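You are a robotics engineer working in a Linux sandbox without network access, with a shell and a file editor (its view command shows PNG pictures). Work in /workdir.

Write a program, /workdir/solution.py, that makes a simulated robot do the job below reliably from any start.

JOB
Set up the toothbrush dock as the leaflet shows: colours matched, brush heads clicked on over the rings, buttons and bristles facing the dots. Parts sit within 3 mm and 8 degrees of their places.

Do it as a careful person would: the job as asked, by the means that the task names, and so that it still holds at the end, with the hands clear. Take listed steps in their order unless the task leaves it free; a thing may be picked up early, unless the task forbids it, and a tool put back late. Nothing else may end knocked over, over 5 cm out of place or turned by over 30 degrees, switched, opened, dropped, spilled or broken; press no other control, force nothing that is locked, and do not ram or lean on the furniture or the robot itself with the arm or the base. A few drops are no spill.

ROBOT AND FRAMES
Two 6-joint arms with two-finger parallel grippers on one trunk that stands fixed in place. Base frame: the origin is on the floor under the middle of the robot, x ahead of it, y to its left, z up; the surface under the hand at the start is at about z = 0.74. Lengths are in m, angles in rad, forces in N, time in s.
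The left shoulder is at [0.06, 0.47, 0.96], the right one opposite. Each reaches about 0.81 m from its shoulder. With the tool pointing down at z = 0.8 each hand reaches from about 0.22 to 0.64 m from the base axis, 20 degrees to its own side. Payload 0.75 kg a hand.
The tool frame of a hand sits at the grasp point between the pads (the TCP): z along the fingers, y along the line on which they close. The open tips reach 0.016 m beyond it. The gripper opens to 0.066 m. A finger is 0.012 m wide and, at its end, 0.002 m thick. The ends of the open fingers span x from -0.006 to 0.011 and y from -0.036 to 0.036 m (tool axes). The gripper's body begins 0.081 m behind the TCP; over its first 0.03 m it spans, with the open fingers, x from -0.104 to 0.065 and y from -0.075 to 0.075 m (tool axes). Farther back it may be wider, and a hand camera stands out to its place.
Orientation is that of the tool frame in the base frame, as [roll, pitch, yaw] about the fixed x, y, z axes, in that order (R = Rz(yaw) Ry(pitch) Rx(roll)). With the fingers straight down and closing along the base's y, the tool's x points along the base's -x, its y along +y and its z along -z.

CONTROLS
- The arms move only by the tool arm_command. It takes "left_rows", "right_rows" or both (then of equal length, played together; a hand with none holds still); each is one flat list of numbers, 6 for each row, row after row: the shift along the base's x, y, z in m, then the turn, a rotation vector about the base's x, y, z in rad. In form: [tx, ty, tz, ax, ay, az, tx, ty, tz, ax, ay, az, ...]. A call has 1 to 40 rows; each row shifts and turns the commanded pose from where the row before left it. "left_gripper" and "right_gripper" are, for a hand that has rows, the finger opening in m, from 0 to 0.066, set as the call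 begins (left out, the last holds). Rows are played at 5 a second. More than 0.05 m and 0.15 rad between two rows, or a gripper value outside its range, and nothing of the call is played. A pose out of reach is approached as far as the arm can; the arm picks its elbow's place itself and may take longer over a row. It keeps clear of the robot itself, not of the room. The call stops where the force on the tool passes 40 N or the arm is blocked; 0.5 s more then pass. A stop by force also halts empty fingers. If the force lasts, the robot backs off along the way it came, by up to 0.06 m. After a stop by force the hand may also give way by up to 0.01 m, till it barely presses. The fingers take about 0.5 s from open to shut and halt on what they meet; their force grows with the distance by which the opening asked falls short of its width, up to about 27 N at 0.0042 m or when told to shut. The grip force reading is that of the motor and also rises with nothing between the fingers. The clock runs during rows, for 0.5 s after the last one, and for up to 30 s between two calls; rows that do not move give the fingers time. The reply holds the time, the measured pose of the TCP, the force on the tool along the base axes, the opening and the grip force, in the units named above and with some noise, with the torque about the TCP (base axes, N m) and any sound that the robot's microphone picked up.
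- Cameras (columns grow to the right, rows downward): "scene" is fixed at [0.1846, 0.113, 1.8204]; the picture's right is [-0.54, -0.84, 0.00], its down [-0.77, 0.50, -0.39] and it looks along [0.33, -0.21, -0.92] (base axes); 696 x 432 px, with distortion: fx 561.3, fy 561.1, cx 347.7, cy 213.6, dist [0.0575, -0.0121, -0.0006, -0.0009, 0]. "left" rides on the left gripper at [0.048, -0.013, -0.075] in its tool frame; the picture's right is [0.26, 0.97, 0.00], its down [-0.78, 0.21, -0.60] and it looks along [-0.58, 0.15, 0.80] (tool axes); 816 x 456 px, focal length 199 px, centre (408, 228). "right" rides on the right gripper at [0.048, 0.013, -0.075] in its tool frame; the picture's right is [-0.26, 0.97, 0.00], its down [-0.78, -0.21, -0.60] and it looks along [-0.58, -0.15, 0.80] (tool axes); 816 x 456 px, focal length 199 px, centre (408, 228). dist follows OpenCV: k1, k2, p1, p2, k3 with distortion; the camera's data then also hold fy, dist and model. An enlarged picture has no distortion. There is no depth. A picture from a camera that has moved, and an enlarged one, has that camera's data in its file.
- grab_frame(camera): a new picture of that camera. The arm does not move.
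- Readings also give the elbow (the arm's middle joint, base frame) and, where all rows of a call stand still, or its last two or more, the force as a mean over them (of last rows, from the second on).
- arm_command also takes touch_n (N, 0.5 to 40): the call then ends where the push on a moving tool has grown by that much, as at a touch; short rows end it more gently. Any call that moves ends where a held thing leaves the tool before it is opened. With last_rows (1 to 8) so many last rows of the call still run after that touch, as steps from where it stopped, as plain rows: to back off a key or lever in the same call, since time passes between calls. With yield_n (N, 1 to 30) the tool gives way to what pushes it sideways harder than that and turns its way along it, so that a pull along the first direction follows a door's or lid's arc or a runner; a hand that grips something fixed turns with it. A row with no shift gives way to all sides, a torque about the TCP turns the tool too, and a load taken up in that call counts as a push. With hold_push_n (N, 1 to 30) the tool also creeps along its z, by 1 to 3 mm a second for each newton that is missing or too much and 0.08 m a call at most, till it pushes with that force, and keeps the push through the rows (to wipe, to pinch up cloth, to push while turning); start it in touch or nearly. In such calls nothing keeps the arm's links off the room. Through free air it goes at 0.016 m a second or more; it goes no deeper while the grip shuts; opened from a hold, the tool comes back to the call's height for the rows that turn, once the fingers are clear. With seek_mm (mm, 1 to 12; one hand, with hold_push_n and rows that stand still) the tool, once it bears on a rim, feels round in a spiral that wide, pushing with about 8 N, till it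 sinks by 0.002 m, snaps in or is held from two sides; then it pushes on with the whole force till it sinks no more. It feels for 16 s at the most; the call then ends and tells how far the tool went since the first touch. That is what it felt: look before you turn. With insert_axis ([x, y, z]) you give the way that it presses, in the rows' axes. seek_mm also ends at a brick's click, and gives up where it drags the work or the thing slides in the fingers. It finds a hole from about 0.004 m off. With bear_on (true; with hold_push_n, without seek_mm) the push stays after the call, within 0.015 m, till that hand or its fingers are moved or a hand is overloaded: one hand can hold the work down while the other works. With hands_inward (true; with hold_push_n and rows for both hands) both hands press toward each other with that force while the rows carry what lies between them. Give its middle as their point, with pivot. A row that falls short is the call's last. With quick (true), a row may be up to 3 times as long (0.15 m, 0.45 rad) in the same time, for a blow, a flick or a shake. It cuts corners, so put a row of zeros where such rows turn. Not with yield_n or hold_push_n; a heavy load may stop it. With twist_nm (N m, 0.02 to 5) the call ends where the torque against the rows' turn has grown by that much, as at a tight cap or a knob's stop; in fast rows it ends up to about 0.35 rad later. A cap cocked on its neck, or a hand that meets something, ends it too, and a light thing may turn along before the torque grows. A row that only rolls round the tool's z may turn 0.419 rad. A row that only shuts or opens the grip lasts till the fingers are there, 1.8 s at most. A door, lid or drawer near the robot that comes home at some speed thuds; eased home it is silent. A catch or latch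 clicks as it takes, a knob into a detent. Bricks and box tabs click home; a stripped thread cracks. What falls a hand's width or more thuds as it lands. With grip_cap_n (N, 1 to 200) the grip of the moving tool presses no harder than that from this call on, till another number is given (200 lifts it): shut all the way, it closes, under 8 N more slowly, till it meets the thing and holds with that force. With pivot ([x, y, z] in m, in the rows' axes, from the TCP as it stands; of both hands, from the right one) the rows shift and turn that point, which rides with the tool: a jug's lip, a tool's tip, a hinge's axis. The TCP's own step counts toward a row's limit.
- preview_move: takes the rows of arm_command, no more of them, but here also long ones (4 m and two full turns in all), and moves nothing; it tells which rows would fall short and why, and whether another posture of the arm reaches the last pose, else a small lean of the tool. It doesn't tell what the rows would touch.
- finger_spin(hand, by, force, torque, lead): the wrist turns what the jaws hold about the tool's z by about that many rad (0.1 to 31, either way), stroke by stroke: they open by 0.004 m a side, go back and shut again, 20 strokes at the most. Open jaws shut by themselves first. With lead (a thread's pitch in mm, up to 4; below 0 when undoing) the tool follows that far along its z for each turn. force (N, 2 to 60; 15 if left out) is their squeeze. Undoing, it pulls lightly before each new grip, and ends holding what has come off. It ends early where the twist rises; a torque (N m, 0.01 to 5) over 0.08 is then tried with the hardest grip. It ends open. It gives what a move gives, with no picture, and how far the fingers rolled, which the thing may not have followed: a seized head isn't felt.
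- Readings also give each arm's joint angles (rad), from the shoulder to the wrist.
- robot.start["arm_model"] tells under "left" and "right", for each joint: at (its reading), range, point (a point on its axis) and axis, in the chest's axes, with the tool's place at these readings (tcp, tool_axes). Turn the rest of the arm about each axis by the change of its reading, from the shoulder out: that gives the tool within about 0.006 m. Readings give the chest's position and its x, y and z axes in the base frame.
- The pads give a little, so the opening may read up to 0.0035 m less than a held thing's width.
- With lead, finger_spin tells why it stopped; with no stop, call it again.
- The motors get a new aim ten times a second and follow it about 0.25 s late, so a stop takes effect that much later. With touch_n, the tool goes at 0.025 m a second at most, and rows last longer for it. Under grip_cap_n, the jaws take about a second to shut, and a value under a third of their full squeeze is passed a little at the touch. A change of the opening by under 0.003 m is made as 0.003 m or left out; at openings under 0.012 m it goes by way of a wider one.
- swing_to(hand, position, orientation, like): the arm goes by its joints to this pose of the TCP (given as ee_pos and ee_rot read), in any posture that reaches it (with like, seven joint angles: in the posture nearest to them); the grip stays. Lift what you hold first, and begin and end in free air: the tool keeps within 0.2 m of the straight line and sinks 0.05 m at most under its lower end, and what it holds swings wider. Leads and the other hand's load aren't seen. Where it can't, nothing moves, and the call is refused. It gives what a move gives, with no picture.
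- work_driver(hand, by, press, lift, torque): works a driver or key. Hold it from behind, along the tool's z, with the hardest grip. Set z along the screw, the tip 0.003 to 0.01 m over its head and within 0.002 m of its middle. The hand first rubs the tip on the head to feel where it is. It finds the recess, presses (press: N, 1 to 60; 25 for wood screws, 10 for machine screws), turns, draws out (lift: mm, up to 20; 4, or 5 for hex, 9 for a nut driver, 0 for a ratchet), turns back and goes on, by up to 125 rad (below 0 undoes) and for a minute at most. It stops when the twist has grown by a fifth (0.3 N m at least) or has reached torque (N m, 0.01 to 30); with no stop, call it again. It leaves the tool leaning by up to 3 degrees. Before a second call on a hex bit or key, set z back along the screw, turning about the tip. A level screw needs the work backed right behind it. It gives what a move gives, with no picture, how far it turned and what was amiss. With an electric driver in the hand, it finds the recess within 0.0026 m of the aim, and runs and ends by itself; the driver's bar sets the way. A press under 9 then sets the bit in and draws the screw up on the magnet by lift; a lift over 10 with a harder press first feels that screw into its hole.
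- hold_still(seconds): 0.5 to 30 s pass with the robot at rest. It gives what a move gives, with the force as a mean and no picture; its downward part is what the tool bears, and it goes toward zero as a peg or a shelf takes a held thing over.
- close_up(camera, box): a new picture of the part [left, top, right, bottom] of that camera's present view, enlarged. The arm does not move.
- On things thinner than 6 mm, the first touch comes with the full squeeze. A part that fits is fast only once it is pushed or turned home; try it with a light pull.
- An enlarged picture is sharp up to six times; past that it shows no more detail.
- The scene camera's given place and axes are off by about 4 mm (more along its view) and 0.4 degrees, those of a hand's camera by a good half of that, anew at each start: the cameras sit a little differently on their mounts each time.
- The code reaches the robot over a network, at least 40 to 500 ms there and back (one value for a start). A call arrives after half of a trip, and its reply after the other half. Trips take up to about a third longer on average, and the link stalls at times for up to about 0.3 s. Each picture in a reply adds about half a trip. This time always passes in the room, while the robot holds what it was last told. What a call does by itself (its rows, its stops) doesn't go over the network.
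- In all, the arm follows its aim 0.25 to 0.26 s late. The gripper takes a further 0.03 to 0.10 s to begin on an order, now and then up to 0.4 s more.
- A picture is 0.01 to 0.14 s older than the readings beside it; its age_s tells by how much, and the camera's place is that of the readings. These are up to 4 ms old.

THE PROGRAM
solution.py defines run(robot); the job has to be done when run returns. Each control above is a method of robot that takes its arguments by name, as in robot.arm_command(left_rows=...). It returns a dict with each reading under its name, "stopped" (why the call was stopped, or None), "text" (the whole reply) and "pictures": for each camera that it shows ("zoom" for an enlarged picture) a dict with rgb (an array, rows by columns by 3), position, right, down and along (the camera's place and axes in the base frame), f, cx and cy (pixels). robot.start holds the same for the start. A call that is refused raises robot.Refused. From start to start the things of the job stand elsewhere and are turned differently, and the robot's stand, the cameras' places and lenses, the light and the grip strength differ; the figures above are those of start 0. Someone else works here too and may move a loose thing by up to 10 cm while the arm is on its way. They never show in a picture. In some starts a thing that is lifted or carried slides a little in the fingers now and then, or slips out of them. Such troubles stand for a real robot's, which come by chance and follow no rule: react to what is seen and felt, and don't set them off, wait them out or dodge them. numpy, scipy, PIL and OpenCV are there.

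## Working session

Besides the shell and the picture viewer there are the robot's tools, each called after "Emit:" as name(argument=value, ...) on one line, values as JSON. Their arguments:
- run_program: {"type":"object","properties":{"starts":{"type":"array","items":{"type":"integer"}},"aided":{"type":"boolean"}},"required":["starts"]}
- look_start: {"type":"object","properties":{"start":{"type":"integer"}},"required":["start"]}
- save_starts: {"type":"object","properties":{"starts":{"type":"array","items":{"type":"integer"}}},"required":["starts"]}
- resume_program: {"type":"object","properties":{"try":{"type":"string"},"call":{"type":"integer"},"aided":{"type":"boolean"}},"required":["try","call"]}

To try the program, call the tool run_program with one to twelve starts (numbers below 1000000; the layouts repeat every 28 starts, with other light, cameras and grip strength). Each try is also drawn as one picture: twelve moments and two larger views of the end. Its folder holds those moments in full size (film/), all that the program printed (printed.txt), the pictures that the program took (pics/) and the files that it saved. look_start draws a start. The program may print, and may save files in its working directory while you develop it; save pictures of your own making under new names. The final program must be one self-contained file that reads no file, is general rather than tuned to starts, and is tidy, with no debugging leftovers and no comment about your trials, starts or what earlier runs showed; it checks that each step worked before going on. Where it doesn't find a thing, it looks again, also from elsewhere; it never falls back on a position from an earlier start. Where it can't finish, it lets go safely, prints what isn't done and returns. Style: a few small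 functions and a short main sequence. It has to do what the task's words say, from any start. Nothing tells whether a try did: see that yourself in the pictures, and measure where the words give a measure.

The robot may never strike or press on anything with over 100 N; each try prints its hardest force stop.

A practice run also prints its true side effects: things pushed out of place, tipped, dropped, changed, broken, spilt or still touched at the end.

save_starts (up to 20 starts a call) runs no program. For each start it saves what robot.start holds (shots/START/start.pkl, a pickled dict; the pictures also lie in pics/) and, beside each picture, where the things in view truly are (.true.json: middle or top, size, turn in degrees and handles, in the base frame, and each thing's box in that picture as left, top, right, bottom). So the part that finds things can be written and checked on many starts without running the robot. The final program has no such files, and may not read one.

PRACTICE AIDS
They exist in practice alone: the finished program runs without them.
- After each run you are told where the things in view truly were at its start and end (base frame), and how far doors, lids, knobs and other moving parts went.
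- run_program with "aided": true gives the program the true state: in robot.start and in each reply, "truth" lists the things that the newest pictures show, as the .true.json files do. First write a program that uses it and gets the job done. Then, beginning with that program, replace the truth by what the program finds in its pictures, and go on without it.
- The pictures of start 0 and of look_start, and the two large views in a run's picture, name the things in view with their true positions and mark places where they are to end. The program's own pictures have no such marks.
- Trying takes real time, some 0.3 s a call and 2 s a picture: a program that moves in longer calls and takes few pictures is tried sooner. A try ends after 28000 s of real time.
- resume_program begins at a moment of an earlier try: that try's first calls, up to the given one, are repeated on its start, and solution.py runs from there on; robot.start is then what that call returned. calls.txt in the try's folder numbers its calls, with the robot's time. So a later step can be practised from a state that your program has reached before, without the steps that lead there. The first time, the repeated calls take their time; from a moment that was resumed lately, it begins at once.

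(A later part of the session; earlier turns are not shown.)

```bash
cd /workdir && cat src/a_geom.py src/b_shape.py src/c_parts.py
```

```text
from contextlib import suppress

import cv2
import numpy as np
from scipy.ndimage import gaussian_filter1d
from scipy.optimize import least_squares
from scipy.spatial import ConvexHull
from scipy.spatial.transform import Rotation

MM = 1e-3
DEG = np.pi / 180
UP = np.array([0.0, 0.0, 1.0])
TABLE = 0.74


# ---------------------------------------------------------------- poses

def pose(p=(0, 0, 0), turn=(0, 0, 0)):
    """4x4 pose from a position and a rotation vector or matrix."""
    T = np.eye(4)
    turn = np.asarray(turn, float)
    T[:3, :3] = turn if turn.ndim == 2 else cv2.Rodrigues(turn)[0]
    T[:3, 3] = p
    return T


def inv(T):
    return pose(-T[:3, :3].T @ T[:3, 3], T[:3, :3].T)


def apply(T, P):
    return np.asarray(P, float) @ T[:3, :3].T + T[:3, 3]


def rotvec(R):
    return Rotation.from_matrix(R[:3, :3]).as_rotvec()


def gap(A, B):
    """Shift and turn (base axes) that lead from pose A to pose B."""
    return np.r_[B[:3, 3] - A[:3, 3], rotvec(B[:3, :3] @ A[:3, :3].T)]


def moved(T, step):
    return pose(T[:3, 3] + step[:3], pose(turn=step[3:])[:3, :3] @ T[:3, :3])


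def shifted(T, shift):
    return pose(shift) @ T


def upright(p, yaw=0.0):
    return pose(p, UP * yaw)


def yaw_of(T):
    return np.arctan2(T[1, 0] - T[0, 1], T[0, 0] + T[1, 1])


def tilt_of(T):
    return np.arccos(np.clip(T[2, 2], -1, 1))


def wrap(a):
    return (a + np.pi) % (2 * np.pi) - np.pi


def unit(v):
    return v / np.maximum(np.linalg.norm(v, axis=-1, keepdims=True), 1e-12)


def norm(v):
    return np.linalg.norm(v, axis=-1)


# ---------------------------------------------------------------- shapes

def section(level, at, angle):
    """Points of a rounded rectangle (z, half x, half y, corner radius; mm) with these outward normals."""
    z, a, b, r = level if len(level) == 4 else (level[0],) + (level[1],) * 3
    c, s = np.cos(angle), np.sin(angle)
    return np.c_[at[0] + (a - r) * np.sign(c) + r * c, at[1] + (b - r) * np.sign(s) + r * s, z + 0 * c] * MM


def circle(radius, z, n=6, at=(0, 0)):
    angle = (np.arange(n) + 0.2) * 2 * np.pi / n
    return list(np.c_[at[0] + radius * np.cos(angle), at[1] + radius * np.sin(angle), np.full(n, z)])


class Shape:
    """A part as its picture edges and as the convex solids that hide things. Sizes are given in mm.

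    Each edge has a kind: what lies on its inner side (a colour, 'light', 'dark' or 'any')."""
    FACETS = np.arange(16) * np.pi / 8 + 1e-6
    AROUND = np.arange(360) * DEG + 1e-6

    def __init__(self):
        self.curves, self.walls, self.solids, self.blocks, self.corners, self.marks = [], [], [], [], [], []

    def line(self, kind, a, b, out, step=2.0):
        a, b = np.array(a) * MM, np.array(b) * MM
        n = max(2, int(norm(b - a) / MM / step))
        P = a + (b - a) * ((np.arange(n) + 0.5) / n)[:, None]
        self.curves.append((kind, P, np.tile(unit(b - a), (n, 1)), np.tile(out, (n, 1)), 0, None))

    def rim(self, kind, level, at=(0, 0), end=0, frame=None, step=2.0):
        """A closed edge. At a top or bottom end (1, -1) it only counts in the outline, on a side's frame only from the front."""
        ring = section(level, at, np.r_[self.AROUND, 1e-6])
        way = np.r_[0, np.cumsum(norm(np.diff(ring, axis=0)))]
        n = max(20, int(way[-1] / MM / step))
        s = (np.arange(n) + 0.5) / n * way[-1]
        P = np.array([np.interp(s, way, ring[:, i]) for i in range(3)]).T
        angle = np.interp(s, way, np.arange(361) * DEG)
        out = np.c_[np.cos(angle), np.sin(angle), 0 * angle]
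        along = np.cross(UP, out)
        if frame is not None:
            P, along, out = apply(frame, P), along @ frame[:3, :3].T, out @ frame[:3, :3].T
        self.curves.append((kind, P, along, out, end, frame))

    def body(self, kind, levels, at=(0, 0), step=2.0):
        """A stack of frusta; their outlines count as edges unless kind is None."""
        for low, high in zip(levels, levels[1:]):
            A, B = section(low, at, self.FACETS), section(high, at, self.FACETS)
            N = self.wall_normals(A, B, self.FACETS)
            self.solids.append((np.r_[N, [UP, -UP]], np.r_[(N * A).sum(1), B[0, 2], -A[0, 2]]))
            half = (np.maximum(A.max(0), B.max(0)) - np.r_[at, 0] * MM)[:2]
            self.blocks.append([*np.multiply(at, MM), *half, max(low[-1], high[-1]) * MM, A[0, 2], B[0, 2]])
            if kind:
                A, B = section(low, at, self.AROUND), section(high, at, self.AROUND)
                self.walls.append((kind, A, B, self.wall_normals(A, B, self.AROUND), step))

    def hull(self, corners):
        self.corners.append(np.array(corners) * MM)
        planes = np.unique(ConvexHull(self.corners[-1]).equations.round(7), axis=0)
        self.solids.append((planes[:, :3], -planes[:, 3]))

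    def mark(self, kind, inside, outside):
        """Points that show this colour from all sides, and points around that should not."""
        for points, weight in ((inside, 1), (outside, -0.8)):
            self.marks += [(kind, np.array(p) * MM, weight / len(points)) for p in points]

    @property
    def tints(self):
        return {kind for kind, _, _ in self.marks}

    @property
    def heart(self):
        """The middle of the coloured marks."""
        return np.mean([p for _, p, weight in self.marks if weight > 0], 0)

    def distance(self, P):
        """How far points (own frame) lie outside the solids."""
        found = np.full(P.shape[:-1], np.inf)
        for x, y, a, b, r, low, high in self.blocks:
            u, v = np.abs(P[..., 0] - x) - (a - r), np.abs(P[..., 1] - y) - (b - r)
            side = np.hypot(np.maximum(u, 0), np.maximum(v, 0)) - r
            end = np.maximum(low - P[..., 2], P[..., 2] - high)
            found = np.minimum(found, np.hypot(np.maximum(side, 0), np.maximum(end, 0)) + np.minimum(np.maximum(side, end), 0))
        return found

    def points(self, margin=0.0):
        """Points all round the solids."""
        return np.concatenate([section(np.array([z, a + margin, b + margin, r + margin]) / MM, (x / MM, y / MM), self.FACETS)
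                               for x, y, a, b, r, low, high in self.blocks for z in (low - margin, high + margin)])

    @property
    def middle(self):
        return UP * max(block[6] for block in self.blocks) / 2

    def balls(self):
        """Spheres (x, y, z, radius) that fill the solids."""
        found = []
        for x, y, a, b, _, low, high in self.blocks:
            r = max(a, b)
            inset = min(r, (high - low) / 2)
            found += [(x, y, z, r) for z in np.linspace(low + inset, high - inset, 1 + int((high - low) / max(r, 0.008)))]
        return np.array(found)

    @staticmethod
    def wall_normals(A, B, angle):
        return unit(np.cross(np.c_[-np.sin(angle), np.cos(angle), 0 * angle], B - A))

    def edges(self, eye):
        """Kinds, points, tangents and outward directions of the edges seen from eye (own frame), fewer where seen end on."""
        found = []
        for kind, P, along, out, end, frame in self.curves:
            keep = ((eye - P) * out).sum(1) * (eye - P)[:, 2] * end <= 0
            if frame is not None:
                keep &= unit(eye - P) @ frame[:3, 2] > 0.2
            found.append((kind, P[keep], along[keep], out[keep] + end * UP))
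        for kind, A, B, N, step in self.walls:
            facing = ((eye - A) * N).sum(1) > 0
            for i in np.flatnonzero(facing != np.roll(facing, 1)):
                n = max(2, int(norm(B[i] - A[i]) / MM / step))
                P = A[i] + (B[i] - A[i]) * ((np.arange(n) + 0.5) / n)[:, None]
                found.append((kind, P, np.tile(unit(B[i] - A[i]), (n, 1)), np.tile(N[i], (n, 1))))
        kinds = np.concatenate([np.full(len(f[1]), f[0], "U8") for f in found])
        P, along, out = (np.concatenate([f[i] for f in found]) for i in (1, 2, 3))
        across = np.minimum(1.5 * norm(np.cross(along, unit(P - eye))), 1)
        keep = (np.diff(np.cumsum(across).round(), prepend=0) > 0) & ~self.hides(eye, P, -0.35 * MM)
        return kinds[keep], P[keep], along[keep], out[keep]

    def hides(self, eye, P, margin):
        """Which points lie behind the solids, grown by margin, as seen from eye (own frame)."""
        hidden = np.zeros(len(P), bool)
        for N, d in self.solids:
            rate = (P - eye) @ N.T
            t = (d + margin - N @ eye) / np.where(np.abs(rate) < 1e-12, 1e-12, rate)
            enter = np.where(rate < 0, t, 0).max(1)
            hidden |= enter < np.minimum(np.where(rate >= 0, t, 1).min(1), 1)
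        return hidden


# ---------------------------------------------------------------- the parts

TINTS = {"teal": (-0.5, 0.27), "pink": (0.27, -0.06), "blue": (-0.17, 0.48), "yellow": (0.12, -0.85),
         "green": (-0.2, -0.18), "orange": (0.36, -0.62), "sky": (-0.45, 0.45)}
TINTS = {name: np.array(value) for name, value in TINTS.items()}
SOCKETS = {"teal": -86, "pink": -42, "blue": 2, "yellow": 46}
STANDS = {"handle": (18, 16, 11, 12), "head": (1, 1, 1, 14)}
DOCK_FLOOR, TRAY_FLOOR = 22 * MM, 5 * MM


def dock_shape():
    s = Shape()
    s.rim("light", (19.1, 148, 44, 20.4), end=1, step=4)
    s.rim("light", (4.3, 148, 44, 20.4), end=-1, step=4)
    s.body(None, [(4, 148, 44, 20.4), (19, 148, 44, 20.4), (21.5, 145, 41, 18)])
    for colour, x in SOCKETS.items():
        s.rim(colour, (22, 6), (x, -26), step=1.2)
        s.mark(colour, circle(2, 22, 3, (x, -26)), circle(14, 22, 4, (x, -26)))
        s.rim("dark", (40.8, 13.5, 11.5, 8.1), (x, 6))
        s.rim("light", (41.4, 17.1, 15.1, 11.6), (x, 6))
        s.body(None, [(22, 17.1, 15.1, 11.6), (41, 17.1, 15.1, 11.6)], (x, 6))
    for at, top, inner, outer in (((-126, 6), 35.7, 10.4, 13.8), ((110, 0), 29.5, 25.5, 28.9)):
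        s.rim("dark", (top - 0.7, inner), at)
        s.rim("light", (top, outer), at)
        s.body(None, [(22, outer), (top - 0.5, outer)], at)
    return s


def handle_shape(colour, ringed=False):
    s, face = Shape(), pose(turn=(np.pi / 2, 0, 0))
    s.body(colour, [(0, 12.83, 10.87, 7.9), (118, 12.88, 10.93, 8)])
    s.body(colour, [(119.5, 9.88), (125, 8.76)], step=1)
    s.body("any", [(134.5, 1.85), (148, 1.85)], step=0.7)
    s.rim(colour, (1.3, 12.83, 10.87, 7.9), end=-1)
    s.rim("any", (118, 12.88, 10.93, 8))
    s.rim("light", (11.3, 5.6, 25.25, 5.59), (0, 78.2), frame=face)
    s.rim("dark", (12, 4), (0, 94.4), frame=face, step=1.2)
    if ringed:
        s.body(colour, [(125.4, 8.75), (132.5, 8.75)], step=0.8)
        s.rim("any", (132.5, 8.75), step=0.9)
        s.rim("any", (132.3, 5.3), step=0.9)
    else:
        s.body("any", [(125, 5), (132.3, 5)], step=0.7)
        s.rim("any", (125, 8.76), step=1.3)
        s.rim("any", (125, 5), end=-1, step=1)
        s.rim("any", (132.3, 5), step=1)
    s.mark(colour, circle(7, 20, 2) + circle(7, 45, 3) + circle(7, 112, 3) + [(0, 0, 8), (0, 0, 120)],
           circle(26, 60, 4) + [(0, 0, -20), (0, 0, 150)])
    return s


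def ring_shape(colour):
    s = Shape()
    s.body(colour, [(0.4, 8.75), (7.5, 8.75)], step=0.8)
    s.rim(colour, (0.4, 8.75), end=-1, step=0.8)
    s.rim(colour, (7.5, 8.75), end=1, step=0.8)
    s.rim("any", (7.3, 5.3), step=1)
    s.mark(colour, circle(7, 5), circle(18, 4))
    return s


def head_shape():
    s, tufts, at = Shape(), (4, 4.66, 1), (0, -6.8)
    s.body("any", [(0, 6.92), (16, 6.98), (26, 6.32), (36, 3.73), (58, 3.03)], step=1)
    s.rim("any", (0, 6.92), end=-1, step=0.7)
    s.body("any", [(59, 5.4, 2.4, 2), (78.5, 4.87, 2.5, 1.5), (80, 4, 1.3, 1.2)], step=1)
    s.rim("any", (80, 4, 1.3, 1.2), end=1, step=0.8)
    s.body("sky", [(60.2, *tufts), (78.1, *tufts)], at, step=1)
    s.rim("sky", (60.2, *tufts), at, end=-1, step=0.7)
    s.rim("sky", (78.1, *tufts), at, end=1, step=0.7)
    s.mark("sky", [(0, -6, z) for z in (62, 69, 75)], circle(18, 69, 4) + [(0, -6, 45)])
    return s


def timer_shape():
    s = Shape()
    for low, high in ((0.5, 10), (69.8, 79.5)):
        s.body("orange", [(low, 10), (high, 10)], step=1)
        s.rim("orange", (low, 10), end=-1, step=1)
        s.rim("orange", (high, 10), end=1, step=1)
    s.body(None, [(10, 8.5), (69.8, 8.5)])
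    s.mark("orange", circle(5, 5, 3) + circle(5, 75, 3) + [(0, 0, 17), (0, 0, 23)],
           circle(22, 5, 3) + circle(22, 75, 3) + [(0, 0, 57), (0, 0, 63)])
    return s


def beaker_shape():
    s = Shape()
    s.body("green", [(0, 25), (82, 25)])
    s.rim("green", (0, 25), end=-1)
    s.rim("green", (82, 25), end=1)
    s.rim("any", (82, 22.2), end=1)
    s.mark("green", circle(19, 6) + circle(19, 76), circle(40, 6) + circle(40, 76))
    return s


def tray_shape():
    s = Shape()
    s.rim("dark", (10, 105, 130, 12), end=1, step=5)
    s.rim("dark", (0, 105, 130, 12), end=-1, step=5)
    for at, a, b in (((103, 0), 2, 130), ((-103, 0), 2, 130), ((0, 128), 105, 2), ((0, -128), 105, 2)):
        s.body(None, [(0, a, b, 1), (10, a, b, 1)], at)
    border = np.array([(x, y, 0) for x in (-1, -0.4, 0.4, 1) for y in (-1, -0.4, 0.4, 1) if max(abs(x), abs(y)) == 1])
    s.mark("shade", border * [95, 120, 0], border * [117, 142, 0])
    return s


def stand_shape(a, b, r, height):
    s = Shape()
    s.body(None, [(0, a, b, r), (height, a, b, r)])
    return s


def brushes_shape():
    """The room that the four finished brushes take up on the dock."""
    s = Shape()
    for x in SOCKETS.values():
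        s.body(None, [(22, 13), (146, 13)], (x, 6))
        s.body(None, [(146, 9), (235, 9)], (x, 6))
    return s


def finger_shape(opening):
    """Both fingers in the tool's frame."""
    s = Shape()
    for side in (-1, 1):
        def place(points):
            return [(x, side * (opening / MM / 2 + out), z) for x, out, z in points]
        s.line("dark", *place([(-1.9, 0, 15.5), (-20.9, 5, -40)]), (-1, 0, 0), step=1.5)
        s.line("dark", *place([(-1.9, 0, 15.5), (8.1, 0, 15.5)]), (0, 0, 1), step=0.7)
        s.line("dark", *place([(8.1, 1, 15.5), (17.3, 21, -30)]), (1, side, 0), step=1.5)
        s.hull(place([(x, out, 15.5) for x in (-1.9, 8.1) for out in (0, 1.5)]
                     + [(-25, 6.5, -54), (-25, 25, -54), (-20, 23, -36), (19, 5, -38), (19, 23, -36)]))
        s.hull(place([(x, out, z) for x, z in ((19, -38), (26, -46), (26, -56), (18, -82), (-18, -82), (-25, -54))
                      for out in (6, 26)]))
    return s


FINGER_BALLS = np.array([(x, out, z, r) for xs, out, z, r in (
    ((-1, 3, 7), 1, 14.5, 1), ((-2.5, 3, 7.5), 2.3, 8, 2.2), ((-4.5, 2, 7.5), 4.5, 0, 3.5), ((-6, 1, 8), 7.5, -10, 5),
    ((-8, 8.5), 10.5, -22, 7), ((-11, 10), 14, -36, 9), ((-14, 1, 16), 16, -51, 10), ((-7, 7), 17, -66, 11))
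    for x in xs]) * MM
BODY_BALLS = np.array([(x, y, -87, 17) for x in (-10, 10) for y in range(-63, 64, 21)]
                      + [(0, 0, -118, 36), (0, 0, -155, 40), (0, 0, -200, 45), (-50, 0, -115, 30), (-80, 0, -110, 35),
                         (48, 13, -87, 20), (48, -13, -87, 20)]) * MM


def hand_balls(opening):
    """Spheres (x, y, z, radius) that fill the gripper."""
    finger = FINGER_BALLS + [0, opening / 2, 0, 0]
    return np.r_[finger, finger * [1, -1, 1, 1], BODY_BALLS]


def standing(turns, span=2 * np.pi):
    return [upright(0 * UP, span * k / turns) for k in range(turns)]


def lying(radius, rolls=(0,), turns=36):
    return [T @ pose(UP * radius * MM, (np.pi / 2, 0, 0)) @ pose(turn=UP * roll * DEG) for T in standing(turns) for roll in rolls]


class Thing:
    """Something on the table, with the stances in which it may rest.

    Its pose T is None while unknown, and follows what carries it."""

    def __init__(self, name, shape, stances=(), keyed=False):
        self.name, self.shape, self.stances, self.keyed = name, shape, stances, keyed
        self.kind, self.carrier, self.place = name.split()[-1], None, None

    @property
    def T(self):
        if self.carrier is None:
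            return self.place
        return None if self.carrier.T is None else self.carrier.T @ self.place

    def put(self, T, carrier=None):
        self.carrier, self.place = carrier, T if carrier is None else inv(carrier.T) @ T


class Part(Thing):
    """A thing to be seated. grips lists for the fingers: height, width and depth (mm), turns about its axis (degrees), cost."""

    def __init__(self, name, shape, stances, grips, squeeze=200, keyed=False):
        super().__init__(name, shape, stances, keyed)
        self.grips, self.squeeze, self.failed = grips, squeeze, []


class Seat:
    """A place on a base for one of some parts, reached by an insertion of this depth that gets tight at entry."""

    def __init__(self, name, base, at, depth, parts, entry=None):
        self.name, self.base, self.at, self.depth, self.parts = name, base, pose(np.array(at) * MM), depth * MM, parts
        self.entry, self.part = (entry or depth) * MM, None

    @property
    def T(self):
        return self.at if self.base is None else self.base.T @ self.at

    def fill(self, part, T):
        """From now on the part moves with the base; a ring becomes part of its handle's shape."""
        self.part = part
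        part.put(T, self.base)
        if part.kind == "ring":
            self.base.shape = handle_shape(part.name.split()[0], ringed=True)
            part.put(None)


def leaflet_steps(dock):
    """The seats, grouped by the leaflet's steps."""
    any_turn, once = range(0, 360, 15), standing(1)
    handle_grips = [(z, width, 9.5, turns, cost) for width, turns in ((26, (90, 270)), (22, (0, 180)))
                    for z, cost in ((106, 2.5), (90, 0.5), (76, 0), (58, 0.5))]
    bristles_aside = 4 * np.cos(np.radians(any_turn)) ** 8
    head_grips = [(12, 14, depth, any_turn, cost + bristles_aside) for depth, cost in ((6.5, 0), (3.5, 3))]
    handles = {c: Part(c + " handle", handle_shape(c), once + lying(11), handle_grips, keyed=True) for c in SOCKETS}
    rings = {c: Part(c + " ring", ring_shape(c), once + lying(8.75, turns=4), [(4, 17.5, 3.5, any_turn, 0)]) for c in SOCKETS}
    heads = [Part("head", head_shape(), standing(8) + lying(7, (90, 270)), head_grips, keyed=True) for _ in SOCKETS]
    beaker = Part("beaker", beaker_shape(), once + lying(25), [(z, 50, 9.5, any_turn, 0) for z in (68, 50)], squeeze=10)
    timer = Part("timer", timer_shape(), once + lying(10), [(74, 20, 7.5, any_turn, 0)])
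    return [[Seat(c + " handle", dock, (x, 6, 22), 20, [handles[c]]) for c, x in SOCKETS.items()],
            [Seat(c + " ring", handles[c], (0, 0, 125), 24, [rings[c]], entry=8.5) for c in SOCKETS],
            [Seat(c + " brush head", handles[c], (0, 0, 133), 16, heads) for c in SOCKETS],
            [Seat("beaker", dock, (110, 0, 22), 8, [beaker]), Seat("timer", dock, (-126, 6, 22), 14, [timer])]]
```

```bash
cd /workdir && cat src/d_view.py src/e_arm.py src/f_world.py
```

```text
# ---------------------------------------------------------------- pictures

FAINT = 0.05


def tint(rgb):
    """Colour without its brightness: red against green, and blue against both."""
    r, g, b = np.moveaxis(np.log(np.asarray(rgb, np.float32) + 12), -1, 0)
    return np.stack([(r - g) * 0.707, (b - (r + g) / 2) * 0.816], -1)


def sample(image, uv):
    """Values of an image at an array (rows x columns x 2) of pixel places."""
    uv = uv.astype(np.float32)
    return cv2.remap(image, uv[..., 0], uv[..., 1], cv2.INTER_LINEAR, borderMode=cv2.BORDER_REPLICATE)


class View:
    """A picture with the pose of its camera and the shapes that may stand in the way."""

    def __init__(self, picture, T, white=(1, 1, 1), blockers=()):
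        self.rgb = picture["rgb"].astype(np.float32) / np.float32(white)
        self.f = np.array([picture["f"], picture.get("fy", picture["f"])])
        self.centre = np.array([picture["cx"], picture["cy"]]) - 0.5
        if "dist" in picture:
            K = np.array([[self.f[0], 0, self.centre[0]], [0, self.f[1], self.centre[1]], [0, 0, 1]])
            self.rgb = cv2.undistort(self.rgb, K, np.array(picture["dist"], float))
        self.size = np.array(self.rgb.shape[1::-1])
        self.T, self.blockers = T, list(blockers)
        self.soft = cv2.GaussianBlur(self.rgb, (0, 0), 0.8)
        self.tint, self.planes = tint(self.soft), {}

    @property
    def eye(self):
        return self.T[:3, 3]

    def project(self, P):
        q = apply(inv(self.T), P)
        return q[..., :2] / np.maximum(q[..., 2:], 1e-3) * self.f + self.centre

    def ray(self, uv):
        q = (np.asarray(uv, float) - self.centre) / self.f
        return unit(np.concatenate([q, np.ones(q.shape[:-1] + (1,))], -1)) @ self.T[:3, :3].T

    def at_height(self, uv, z):
        d = self.ray(uv)
        return self.eye + d * ((z - self.eye[2]) / np.minimum(d[..., 2:], -1e-3))

    def shows(self, P, border=3, skip=None):
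        uv = self.project(P)
        seen = ((uv > border) & (uv < self.size - 1 - border)).all(-1)
        for shape, T in self.blockers:
            if shape is not skip:
                seen &= ~shape.hides(apply(inv(T), self.eye), apply(inv(T), P), 0.8 * MM)
        return seen

    def plane(self, kind):
        """An image that is high where the picture looks like this kind."""
        if kind not in self.planes:
            if kind == "any":
                value = np.log(self.soft + 12)
            elif kind in ("light", "dark"):
                value = np.log(self.soft.mean(2) + 12) * (-1.5 if kind == "dark" else 1.5)
            elif kind == "shade":
                level = np.log(self.soft.mean(2) + 12)
                value = np.clip((np.percentile(level[:len(level) // 2], 60) - level) / 0.5, 0, 0.9)
            else:
                hue = unit(TINTS[kind])
                along, across = self.tint @ hue, np.abs(self.tint @ [-hue[1], hue[0]])
                value = np.clip((along - 1.6 * across) / norm(TINTS[kind]), 0, 0.9)
            self.planes[kind] = value.astype(np.float32)
        return self.planes[kind]

    def outline(self, shape, T):
        """The edges of a shape at pose T that this picture should show, with pixels and normals."""
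        kinds, P, along, out = shape.edges(apply(inv(T), self.eye))
        W = apply(T, P)
        uv = self.project(W)
        tangent = unit(self.project(apply(T, P + 0.1 * MM * along)) - uv)
        normal = tangent @ np.array([[0, 1], [-1, 0]])
        normal *= np.sign((normal * (self.project(apply(T, P + 0.1 * MM * out)) - uv)).sum(1))[:, None]
        keep = self.shows(W, skip=shape)
        return kinds[keep], P[keep], uv[keep], normal[keep]

    def contrast(self, kinds, uv, normal, width):
        """How well each place (edges x trials x 2) looks like its edge."""
        score = np.zeros(uv.shape[:2], np.float32)
        for kind in set(kinds):
            rows = kinds == kind
            off = normal[rows, None] * width
            step, change = (sample(self.plane(k), uv[rows] - off) - sample(self.plane(k), uv[rows] + off) for k in (kind, "any"))
            score[rows] = norm(change) if kind == "any" else step + (kind in TINTS) * np.clip(step, 0, 0.05) * 8 * norm(change)
        return score

    def seek_edges(self, kinds, uv, normal, reach):
        """For each edge point, how far along its normal the picture has that edge, and whether it does."""
        s = np.arange(-reach - 4, reach + 4.1, 0.5)
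        places = uv[:, None] + normal[:, None] * s[:, None]
        score = self.contrast(kinds, places, normal, 1.5)
        rows = np.arange(len(uv))
        best = (np.minimum(score, 0.5 + 0.1 * score) * np.exp(-0.5 * (s / reach) ** 2) * (np.abs(s) <= reach)).argmax(1)
        best = np.clip(best, 8, len(s) - 9)
        side = normal[:, None, ::-1] * [1, -1]
        profile = sum(sample(self.rgb, places + k * side) for k in (-1, 0, 1))
        colour = unit(profile[rows, best + 5] - profile[rows, best - 5])
        slope = gaussian_filter1d((profile * colour[:, None]).sum(2), 1.8, axis=1, order=1)
        near = best[:, None] + np.arange(-5, 6)
        peak = near[rows, slope[rows[:, None], near].argmax(1)]
        a, b, c = (slope[rows, peak + k] for k in (-1, 0, 1))
        sub = np.clip(0.5 * (a - c) / np.minimum(a - 2 * b + c, -1e-6), -1, 1)
        return s[peak] + 0.5 * sub, (score[rows, best] > FAINT) & (np.abs(peak - best) < 5)


def best_shift(view, shape, T, reach):
    """The pose T, moved across the view by up to reach pixels to where its outline matches best."""
    kinds, P, uv, normal = view.outline(shape, T)
    if len(P) < 8:
        return T
    every = slice(None, None, 1 + len(P) // 160)
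    step = max(1.5, reach / 24)
    grid = np.stack(np.meshgrid(*[np.arange(-reach, reach + 0.1, step)] * 2), -1).reshape(-1, 2)
    middle = apply(T, P.mean(0))
    nearness = norm(middle - view.eye) / norm(apply(T, P[every]) - view.eye)
    score = view.contrast(kinds[every], uv[every, None] + grid * nearness[:, None, None], normal[every], max(2.0, step))
    weight = np.array([1.0 if k in TINTS else 0.4 for k in kinds[every]])
    score = weight @ np.clip(score, -0.1, 0.5) / weight.sum() * (1 - 0.15 * (norm(grid) / reach) ** 2)
    ray = view.ray(view.project(middle) + grid[score.argmax()])
    return shifted(T, view.eye + ray * norm(middle - view.eye) - middle)


def fit(view, shape, T, spread, reach, prior=None):
    """Refine the pose T of a shape on its edges in a view.

    spread is how far (m, rad; base axes) it may differ from prior."""
    prior = T if prior is None else prior
    stiff = 1 / np.asarray(spread, float)
    for r in reach:
        kinds, P, uv, normal = view.outline(shape, T)
        if len(P) < 8:
            break
        miss, ok = view.seek_edges(kinds, uv, normal, r)
        slopes = [((view.project(apply(moved(T, d), P)) - uv) * normal).sum(1) for d in np.eye(6) * 1e-5]
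        J, miss = np.array(slopes).T[ok] / 1e-5, miss[ok]
        step = np.zeros(6)
        for scale in np.geomspace(r, max(0.4, r / 5), 6):
            w = 0.5 / (1 + ((miss - J @ step) / scale) ** 2) ** 2
            step = np.linalg.solve((J.T * w) @ J + np.diag(stiff ** 2), (J.T * w) @ miss + stiff ** 2 * gap(T, prior))
        T = moved(T, step)
    return T


def support(view, shape, T):
    """How many edge points of a shape the picture shows where they belong, and how many it should show."""
    kinds, _, uv, normal = view.outline(shape, T)
    if len(uv) == 0:
        return np.zeros(2, int)
    miss, ok = view.seek_edges(kinds, uv, normal, 2)
    return np.array([(ok & (np.abs(miss) < 1)).sum(), len(uv)])


def share(view, shape, T):
    seen, due = support(view, shape, T)
    return seen / max(due, 16)


def colour_score(view, shape, T, free=1):
    """How well the colours match the marks of a shape, up to 0.9. free masks out what is known to be something else."""
    planes = {kind: view.plane(kind) * free for kind in shape.tints}
    return sum(weight * sample(planes[kind], view.project(apply(T, p))[None, None])[0, 0] for kind, p, weight in shape.marks) / len(planes)


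def proposals(view, shape, stances, free, count):
    """The scores and poses on the table, near the camera, at which the colours of a wide view suit a shape best."""
    cell, levels = 3 * MM, {}
    xs, ys = (view.eye[i] + np.arange(-130, 131) * cell for i in (0, 1))
    grid = np.stack(np.meshgrid(xs, ys, 0, indexing="ij"), -1)[:, :, 0]

    def level(kind, z):
        if (kind, z) not in levels:
            levels[kind, z] = sample(view.plane(kind) * free, view.project(grid + UP * (TABLE + (z + 1) * cell)))
        return levels[kind, z]

    scores = np.zeros((len(stances),) + grid.shape[:2], np.float32)
    for score, stance in zip(scores, stances):
        for kind, p, weight in shape.marks:
            x, y, z = np.rint(apply(stance, p) / cell).astype(int)
            score += weight * np.roll(level(kind, z), (-x, -y), (0, 1))
    best = scores.max(0) / len(shape.tints)
    best[(norm(grid[..., :2] - view.eye[:2]) > 0.33) | (grid[..., 0] > 0.8) | (grid[..., 0] < 0.18)] = 0
    for _ in range(count):
        i, j = np.unravel_index(best.argmax(), best.shape)
        yield best[i, j], shifted(stances[scores[:, i, j].argmax()], grid[i, j] + UP * TABLE)
        best[norm(grid - grid[i, j]) < 0.03] = 0


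# ---------------------------------------------------------------- arms

UPPER_ARM, FOREARM, HAND = np.array([0.06, 0.0, 0.3]), 0.3, 0.1998
TOOL_AXES = np.array([[0, 0, 1], [0, 1, 0], [-1, 0, 0]], float)
JOINT_LOW = np.array([-3.05, -1.81, 0.04, -3.05, 0.0, -3.05])
JOINT_HIGH = np.array([3.05, 1.22, 3.1, 3.05, 2.19, 3.05])
STIFFNESS = np.array([200, 290, 350, 70, 200, 70])
JOINT_STEP = np.array([0.06, 0.06, 0.07, 0.11, 0.11, 0.13])
OPEN = 0.066


def about(axis, angle):
    """Rotation matrices about the x, y or z axis (0, 1, 2)."""
    R = np.zeros(np.shape(angle) + (3, 3))
    i, j = (axis + 1) % 3, (axis + 2) % 3
    R[..., axis, axis] = 1
    R[..., i, i] = R[..., j, j] = np.cos(angle)
    R[..., j, i], R[..., i, j] = np.sin(angle), -np.sin(angle)
    return R


def forward(shoulder, q):
    """Tool poses for joint angles (... x 6)."""
    q = np.moveaxis(np.asarray(q, float), -1, 0)
    upper = about(2, q[0]) @ about(1, q[1])
    fore = upper @ about(1, q[2] - np.pi / 2)
    T = np.zeros(q.shape[1:] + (4, 4))
    T[..., :3, :3] = fore @ about(0, q[3]) @ about(1, q[4]) @ about(0, q[5]) @ TOOL_AXES
    T[..., :3, 3] = shoulder + upper @ UPPER_ARM + FOREARM * fore[..., 0] + HAND * T[..., :3, 2]
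    T[..., 3, 3] = 1
    return T


def backward(shoulder, T):
    """Joint angles for tool poses; out of reach the elbow comes out straight."""
    w = T[..., :3, 3] - HAND * T[..., :3, 2] - shoulder
    a, d, crook = norm(UPPER_ARM), norm(w), np.arctan2(UPPER_ARM[0], UPPER_ARM[2])
    elbow = np.arccos(np.clip((d ** 2 - a ** 2 - FOREARM ** 2) / (2 * a * FOREARM), -1, 1))
    lean = np.arccos(w[..., 2] / d) - np.arctan2(FOREARM * np.sin(elbow), a + FOREARM * np.cos(elbow))
    q = [np.arctan2(w[..., 1], w[..., 0]), lean - crook, elbow + crook]
    M = np.swapaxes(about(2, q[0]) @ about(1, q[1] + q[2] - np.pi / 2), -1, -2) @ T[..., :3, :3] @ TOOL_AXES.T
    return np.stack(q + [np.arctan2(M[..., 1, 0], -M[..., 2, 0]), np.arccos(np.clip(M[..., 0, 0], -1, 1)),
                         np.arctan2(M[..., 0, 1], M[..., 0, 2])], -1)


def jacobian(shoulder, q, point=(0, 0, 0)):
    """How a point of the tool shifts, and the tool turns, with each joint."""
    T = forward(shoulder, q + np.r_[np.zeros((1, 6)), np.eye(6) * 1e-5]) @ pose(point)
    return np.array([gap(T[0], B) for B in T[1:]]).T / 1e-5


def friction(q):
    """For each joint: how far its aim must be set off against gravity, and its dead band to either side."""
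    elbow = UPPER_ARM[0] * np.cos(q[1]) + UPPER_ARM[2] * np.sin(q[1])
    fore = FOREARM * np.sin(q[1] + q[2])
    hand = 0.09 * (np.sin(q[1] + q[2]) * np.cos(q[4]) + np.cos(q[1] + q[2]) * np.sin(q[4]) * np.cos(q[3]))
    on_elbow = 9.8 * fore + 6.4 * hand
    on_shoulder = 17.2 * elbow + on_elbow
    sag = np.array([0, -3.7 * on_shoulder, -3.0 * on_elbow, 0, 0, 0])
    return sag * 1e-3, np.array([2.0, 7 + 2.1 * on_shoulder, 2.3 * on_elbow, 1.5, 1.5, 1.5]) * 1e-3


def camera_pose(picture):
    axes = np.array([picture["right"], picture["down"], picture["along"]], float).T
    return pose(picture["position"], Rotation.from_matrix(axes).as_matrix())


class Retry(Exception):
    """A step did not work out; look again and plan anew."""


class Lost(Retry):
    """A thing is not where it was."""

    def __init__(self, thing):
        super().__init__("the " + thing.name + " is not where it was")
        self.thing = thing


class Failure(Exception):
    """The job cannot be carried on."""


class Arm:
    """One arm, driven by its joints' true angles: the readings plus the offsets that the camera has shown."""

    def __init__(self, robot, side):
        self.robot, self.side = robot, side
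        start = robot.start
        self.shoulder = np.add(start["chest position"], np.array(start["arm_model"][side]["point"][1]) @ start["chest axes"])
        self.offset, self.slack = np.zeros(6), np.zeros(6)
        self.load, self.snapped = None, False
        self.take(start)
        self.aim = self.aim_for(self.read, self.slack)
        self.mount = self.given_mount = inv(self.T) @ camera_pose(start["pictures"][side])
        self.lens = start["pictures"][side]

    def take(self, reply):
        read = pose(reply[self.side + "_ee_pos"], Rotation.from_euler("xyz", reply[self.side + "_ee_rot"]).as_matrix())
        self.read, self.width = backward(self.shoulder, read), reply[self.side + "_grip_width"]
        self.reply, self.snapped = reply, self.snapped or "heard: snap" in reply.get("text", "")

    @property
    def q(self):
        return self.read + self.offset

    @property
    def T(self):
        """The tool's pose."""
        return forward(self.shoulder, self.q)

    def joints(self, T):
        return backward(self.shoulder, T)

    def aim_for(self, read, slack):
        return forward(self.shoulder, read + friction(read)[0] + slack)

    def send(self, aims, opening=None, **options):
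        """Plays the rows that lead from the present aim through these."""
        rows = []
        for aim in aims:
            step = gap(self.aim, aim)
            n = int(max(norm(step[:3]) / 0.049, norm(step[3:]) / 0.148)) + 1
            rows, self.aim = rows + [step / n] * n, aim
        if opening is not None:
            options[self.side + "_gripper"] = float(np.clip(opening, 0, OPEN))
        for i in range(0, len(rows), 40):
            self.take(self.robot.arm_command(**{self.side + "_rows": np.ravel(rows[i:i + 40]).tolist()}, **options))
            if self.reply["stopped"]:
                self.aim = forward(self.shoulder, self.read)
                raise Retry(self.reply["stopped"])

    def relax(self):
        """Takes back whatever push the arm is making."""
        self.slack = np.zeros(6)
        self.send([self.aim_for(self.read, 0)])

    def grip(self, opening, squeeze=200):
        self.send([self.aim], opening, grip_cap_n=squeeze)

    def follow(self, path, opening=None, extra=0, touching=False):
        """Moves through a list of joint angles, one a row, with the aims set ahead by the joints' friction.

        What is then still missing is put down to friction, unless the tool may be touching something."""
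        begin, read, slack, aims = self.read, self.read, self.slack, []
        for q in path:
            step = q - self.offset - read
            slack = np.where(np.abs(step) > 4e-4, np.sign(step) * friction(read + step)[1], slack)
            if not aims and len(path) > 1 and not touching:
                aims.append(self.aim_for(read, slack))
            read = read + step
            aims.append(self.aim_for(read, slack + extra))
        self.send(aims, opening)
        band = friction(self.read)[1]
        went = (np.abs(self.read - begin) > 4e-3) & (np.abs(slack) > 0.99 * friction(read)[1]) & (slack * (self.read - begin) > 0)
        self.slack = np.where(went, np.sign(slack) * band, np.clip(slack + read - self.read, -band, band))
        if not touching:
            self.aim = self.aim_for(self.read, self.slack)

    def line(self, start, goal, step):
        """Joint angles along a straight line of the tool."""
        way = gap(start, goal)
        n = int(max(norm(way[:3]) / step, norm(way[3:]) / (5 * step))) + 1
        return self.joints(np.array([moved(start, way * (k + 1) / n) for k in range(n)]))

    def glide(self, goal, step=0.012, **options):
        self.follow(self.line(self.T, goal, step), **options)

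    def yielding(self, point, force):
        """How far the soft joints give way to a force that the tool puts on this point."""
        return jacobian(self.shoulder, self.q, apply(inv(self.T), point))[:3].T @ force / STIFFNESS


# ---------------------------------------------------------------- what stands where

FAR, HIGH = 0.67, TABLE + 0.165


def white_of(rgb):
    """The colour cast of the brightest pixels that are not clipped."""
    pixels = rgb.reshape(-1, 3).astype(float)
    pixels = pixels[pixels.max(1) < 250]
    cast = np.median(pixels[pixels.min(1) >= np.percentile(pixels.min(1), 85)], 0)
    return cast / cast.mean()


class World:
    """The arms and all that is known about the things on the table."""

    def __init__(self, robot):
        self.robot = robot
        self.arms = [Arm(robot, side) for side in ("left", "right")]
        self.white = {arm: white_of(arm.lens["rgb"]) for arm in self.arms}
        self.dock = Thing("dock", dock_shape(), standing(120))
        self.trays = [Thing("tray", tray_shape(), standing(45, np.pi)) for _ in range(2)]
        self.steps = leaflet_steps(self.dock)
        self.seats = [seat for step in self.steps for seat in step]
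        self.parts = list(dict.fromkeys(part for seat in self.seats for part in seat.parts))
        self.stands, self.lost, self.surveying, self.high, self.home = [], {}, True, HIGH, None

    @property
    def things(self):
        return [thing for thing in [self.dock] + self.trays + self.stands + self.parts if thing.T is not None]

    def obstacles(self, skip=None):
        return [(thing.shape, thing.T) for thing in self.things if thing is not skip]

    def look(self, arm, around=None):
        """A view from an arm's camera: all of it, or enlarged so that it just holds these points."""
        size, zoom = np.array(arm.lens["rgb"].shape[1::-1]), 1
        if around is not None:
            q = apply(inv(arm.T @ arm.mount), around)
            uv = np.clip(q[:, :2] / np.maximum(q[:, 2:], 0.01) * arm.lens["f"] + size / 2, 0, size)
            zoom = min(6, (size / (np.ptp(uv, axis=0) + 16)).min())
        if zoom < 1.2:
            picture = self.robot.grab_frame(camera=arm.side)["pictures"][arm.side]
        else:
            half = size / zoom / 2
            middle = np.clip((uv.min(0) + uv.max(0)) / 2, half, size - half)
            box = [int(x) for x in (*(middle - half), *(middle + half))]
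            picture = self.robot.close_up(camera=arm.side, box=box)["pictures"]["zoom"]
        arm.read = arm.joints(camera_pose(picture) @ inv(arm.given_mount))
        return View(picture, arm.T @ arm.mount, self.white[arm], self.obstacles() + [(finger_shape(arm.width), arm.T)])

    def floor(self, P):
        """The height of the table, tray or dock under these points."""
        height = np.full(np.shape(P)[:-1], TABLE)
        for thing, half, top in [(tray, (0.105, 0.13), TRAY_FLOOR) for tray in self.trays] + [(self.dock, (0.146, 0.042), DOCK_FLOOR)]:
            if thing.T is not None:
                height[(np.abs(apply(inv(thing.T), P)[..., :2]) < half).all(-1)] = TABLE + top
        return height

    def unseen(self, P, radii):
        """How far spheres reach in where something may stand unseen: behind or beside the work, or low in a survey."""
        height = P[..., 2] - TABLE
        behind = P[..., 0] + radii - (FAR + 0.3 * height)
        edge = max([tray.T[1, 3] + 0.13 for tray in self.trays if tray.T is not None] + [0.36])
        beside = np.minimum(np.minimum(P[..., 1] + radii - edge, P[..., 0] + radii - 0.5), 0.15 - height + radii)
        low = (self.high - P[..., 2] + radii) * self.surveying
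        return np.maximum(np.maximum(behind, beside), np.maximum(low, 0)).max(-1)

    def free_spots(self, part):
        """Places on the bare table or a tray with room around them."""
        P = np.stack(np.meshgrid(np.arange(0.34, 0.63, 0.035), np.arange(-0.35, 0.36, 0.035), TABLE), -1).reshape(-1, 3)
        P[:, 2] = self.floor(P)
        P = P[P[:, 2] < TABLE + DOCK_FLOOR / 2]
        room = clearance(P[:, None] + UP * 0.008, np.zeros(1), self.obstacles(skip=part), 0.06)
        return [Seat("spot", None, p / MM, 4, [part]) for p in P[room > part.shape.balls()[:, 3].max() + 0.022]]
```

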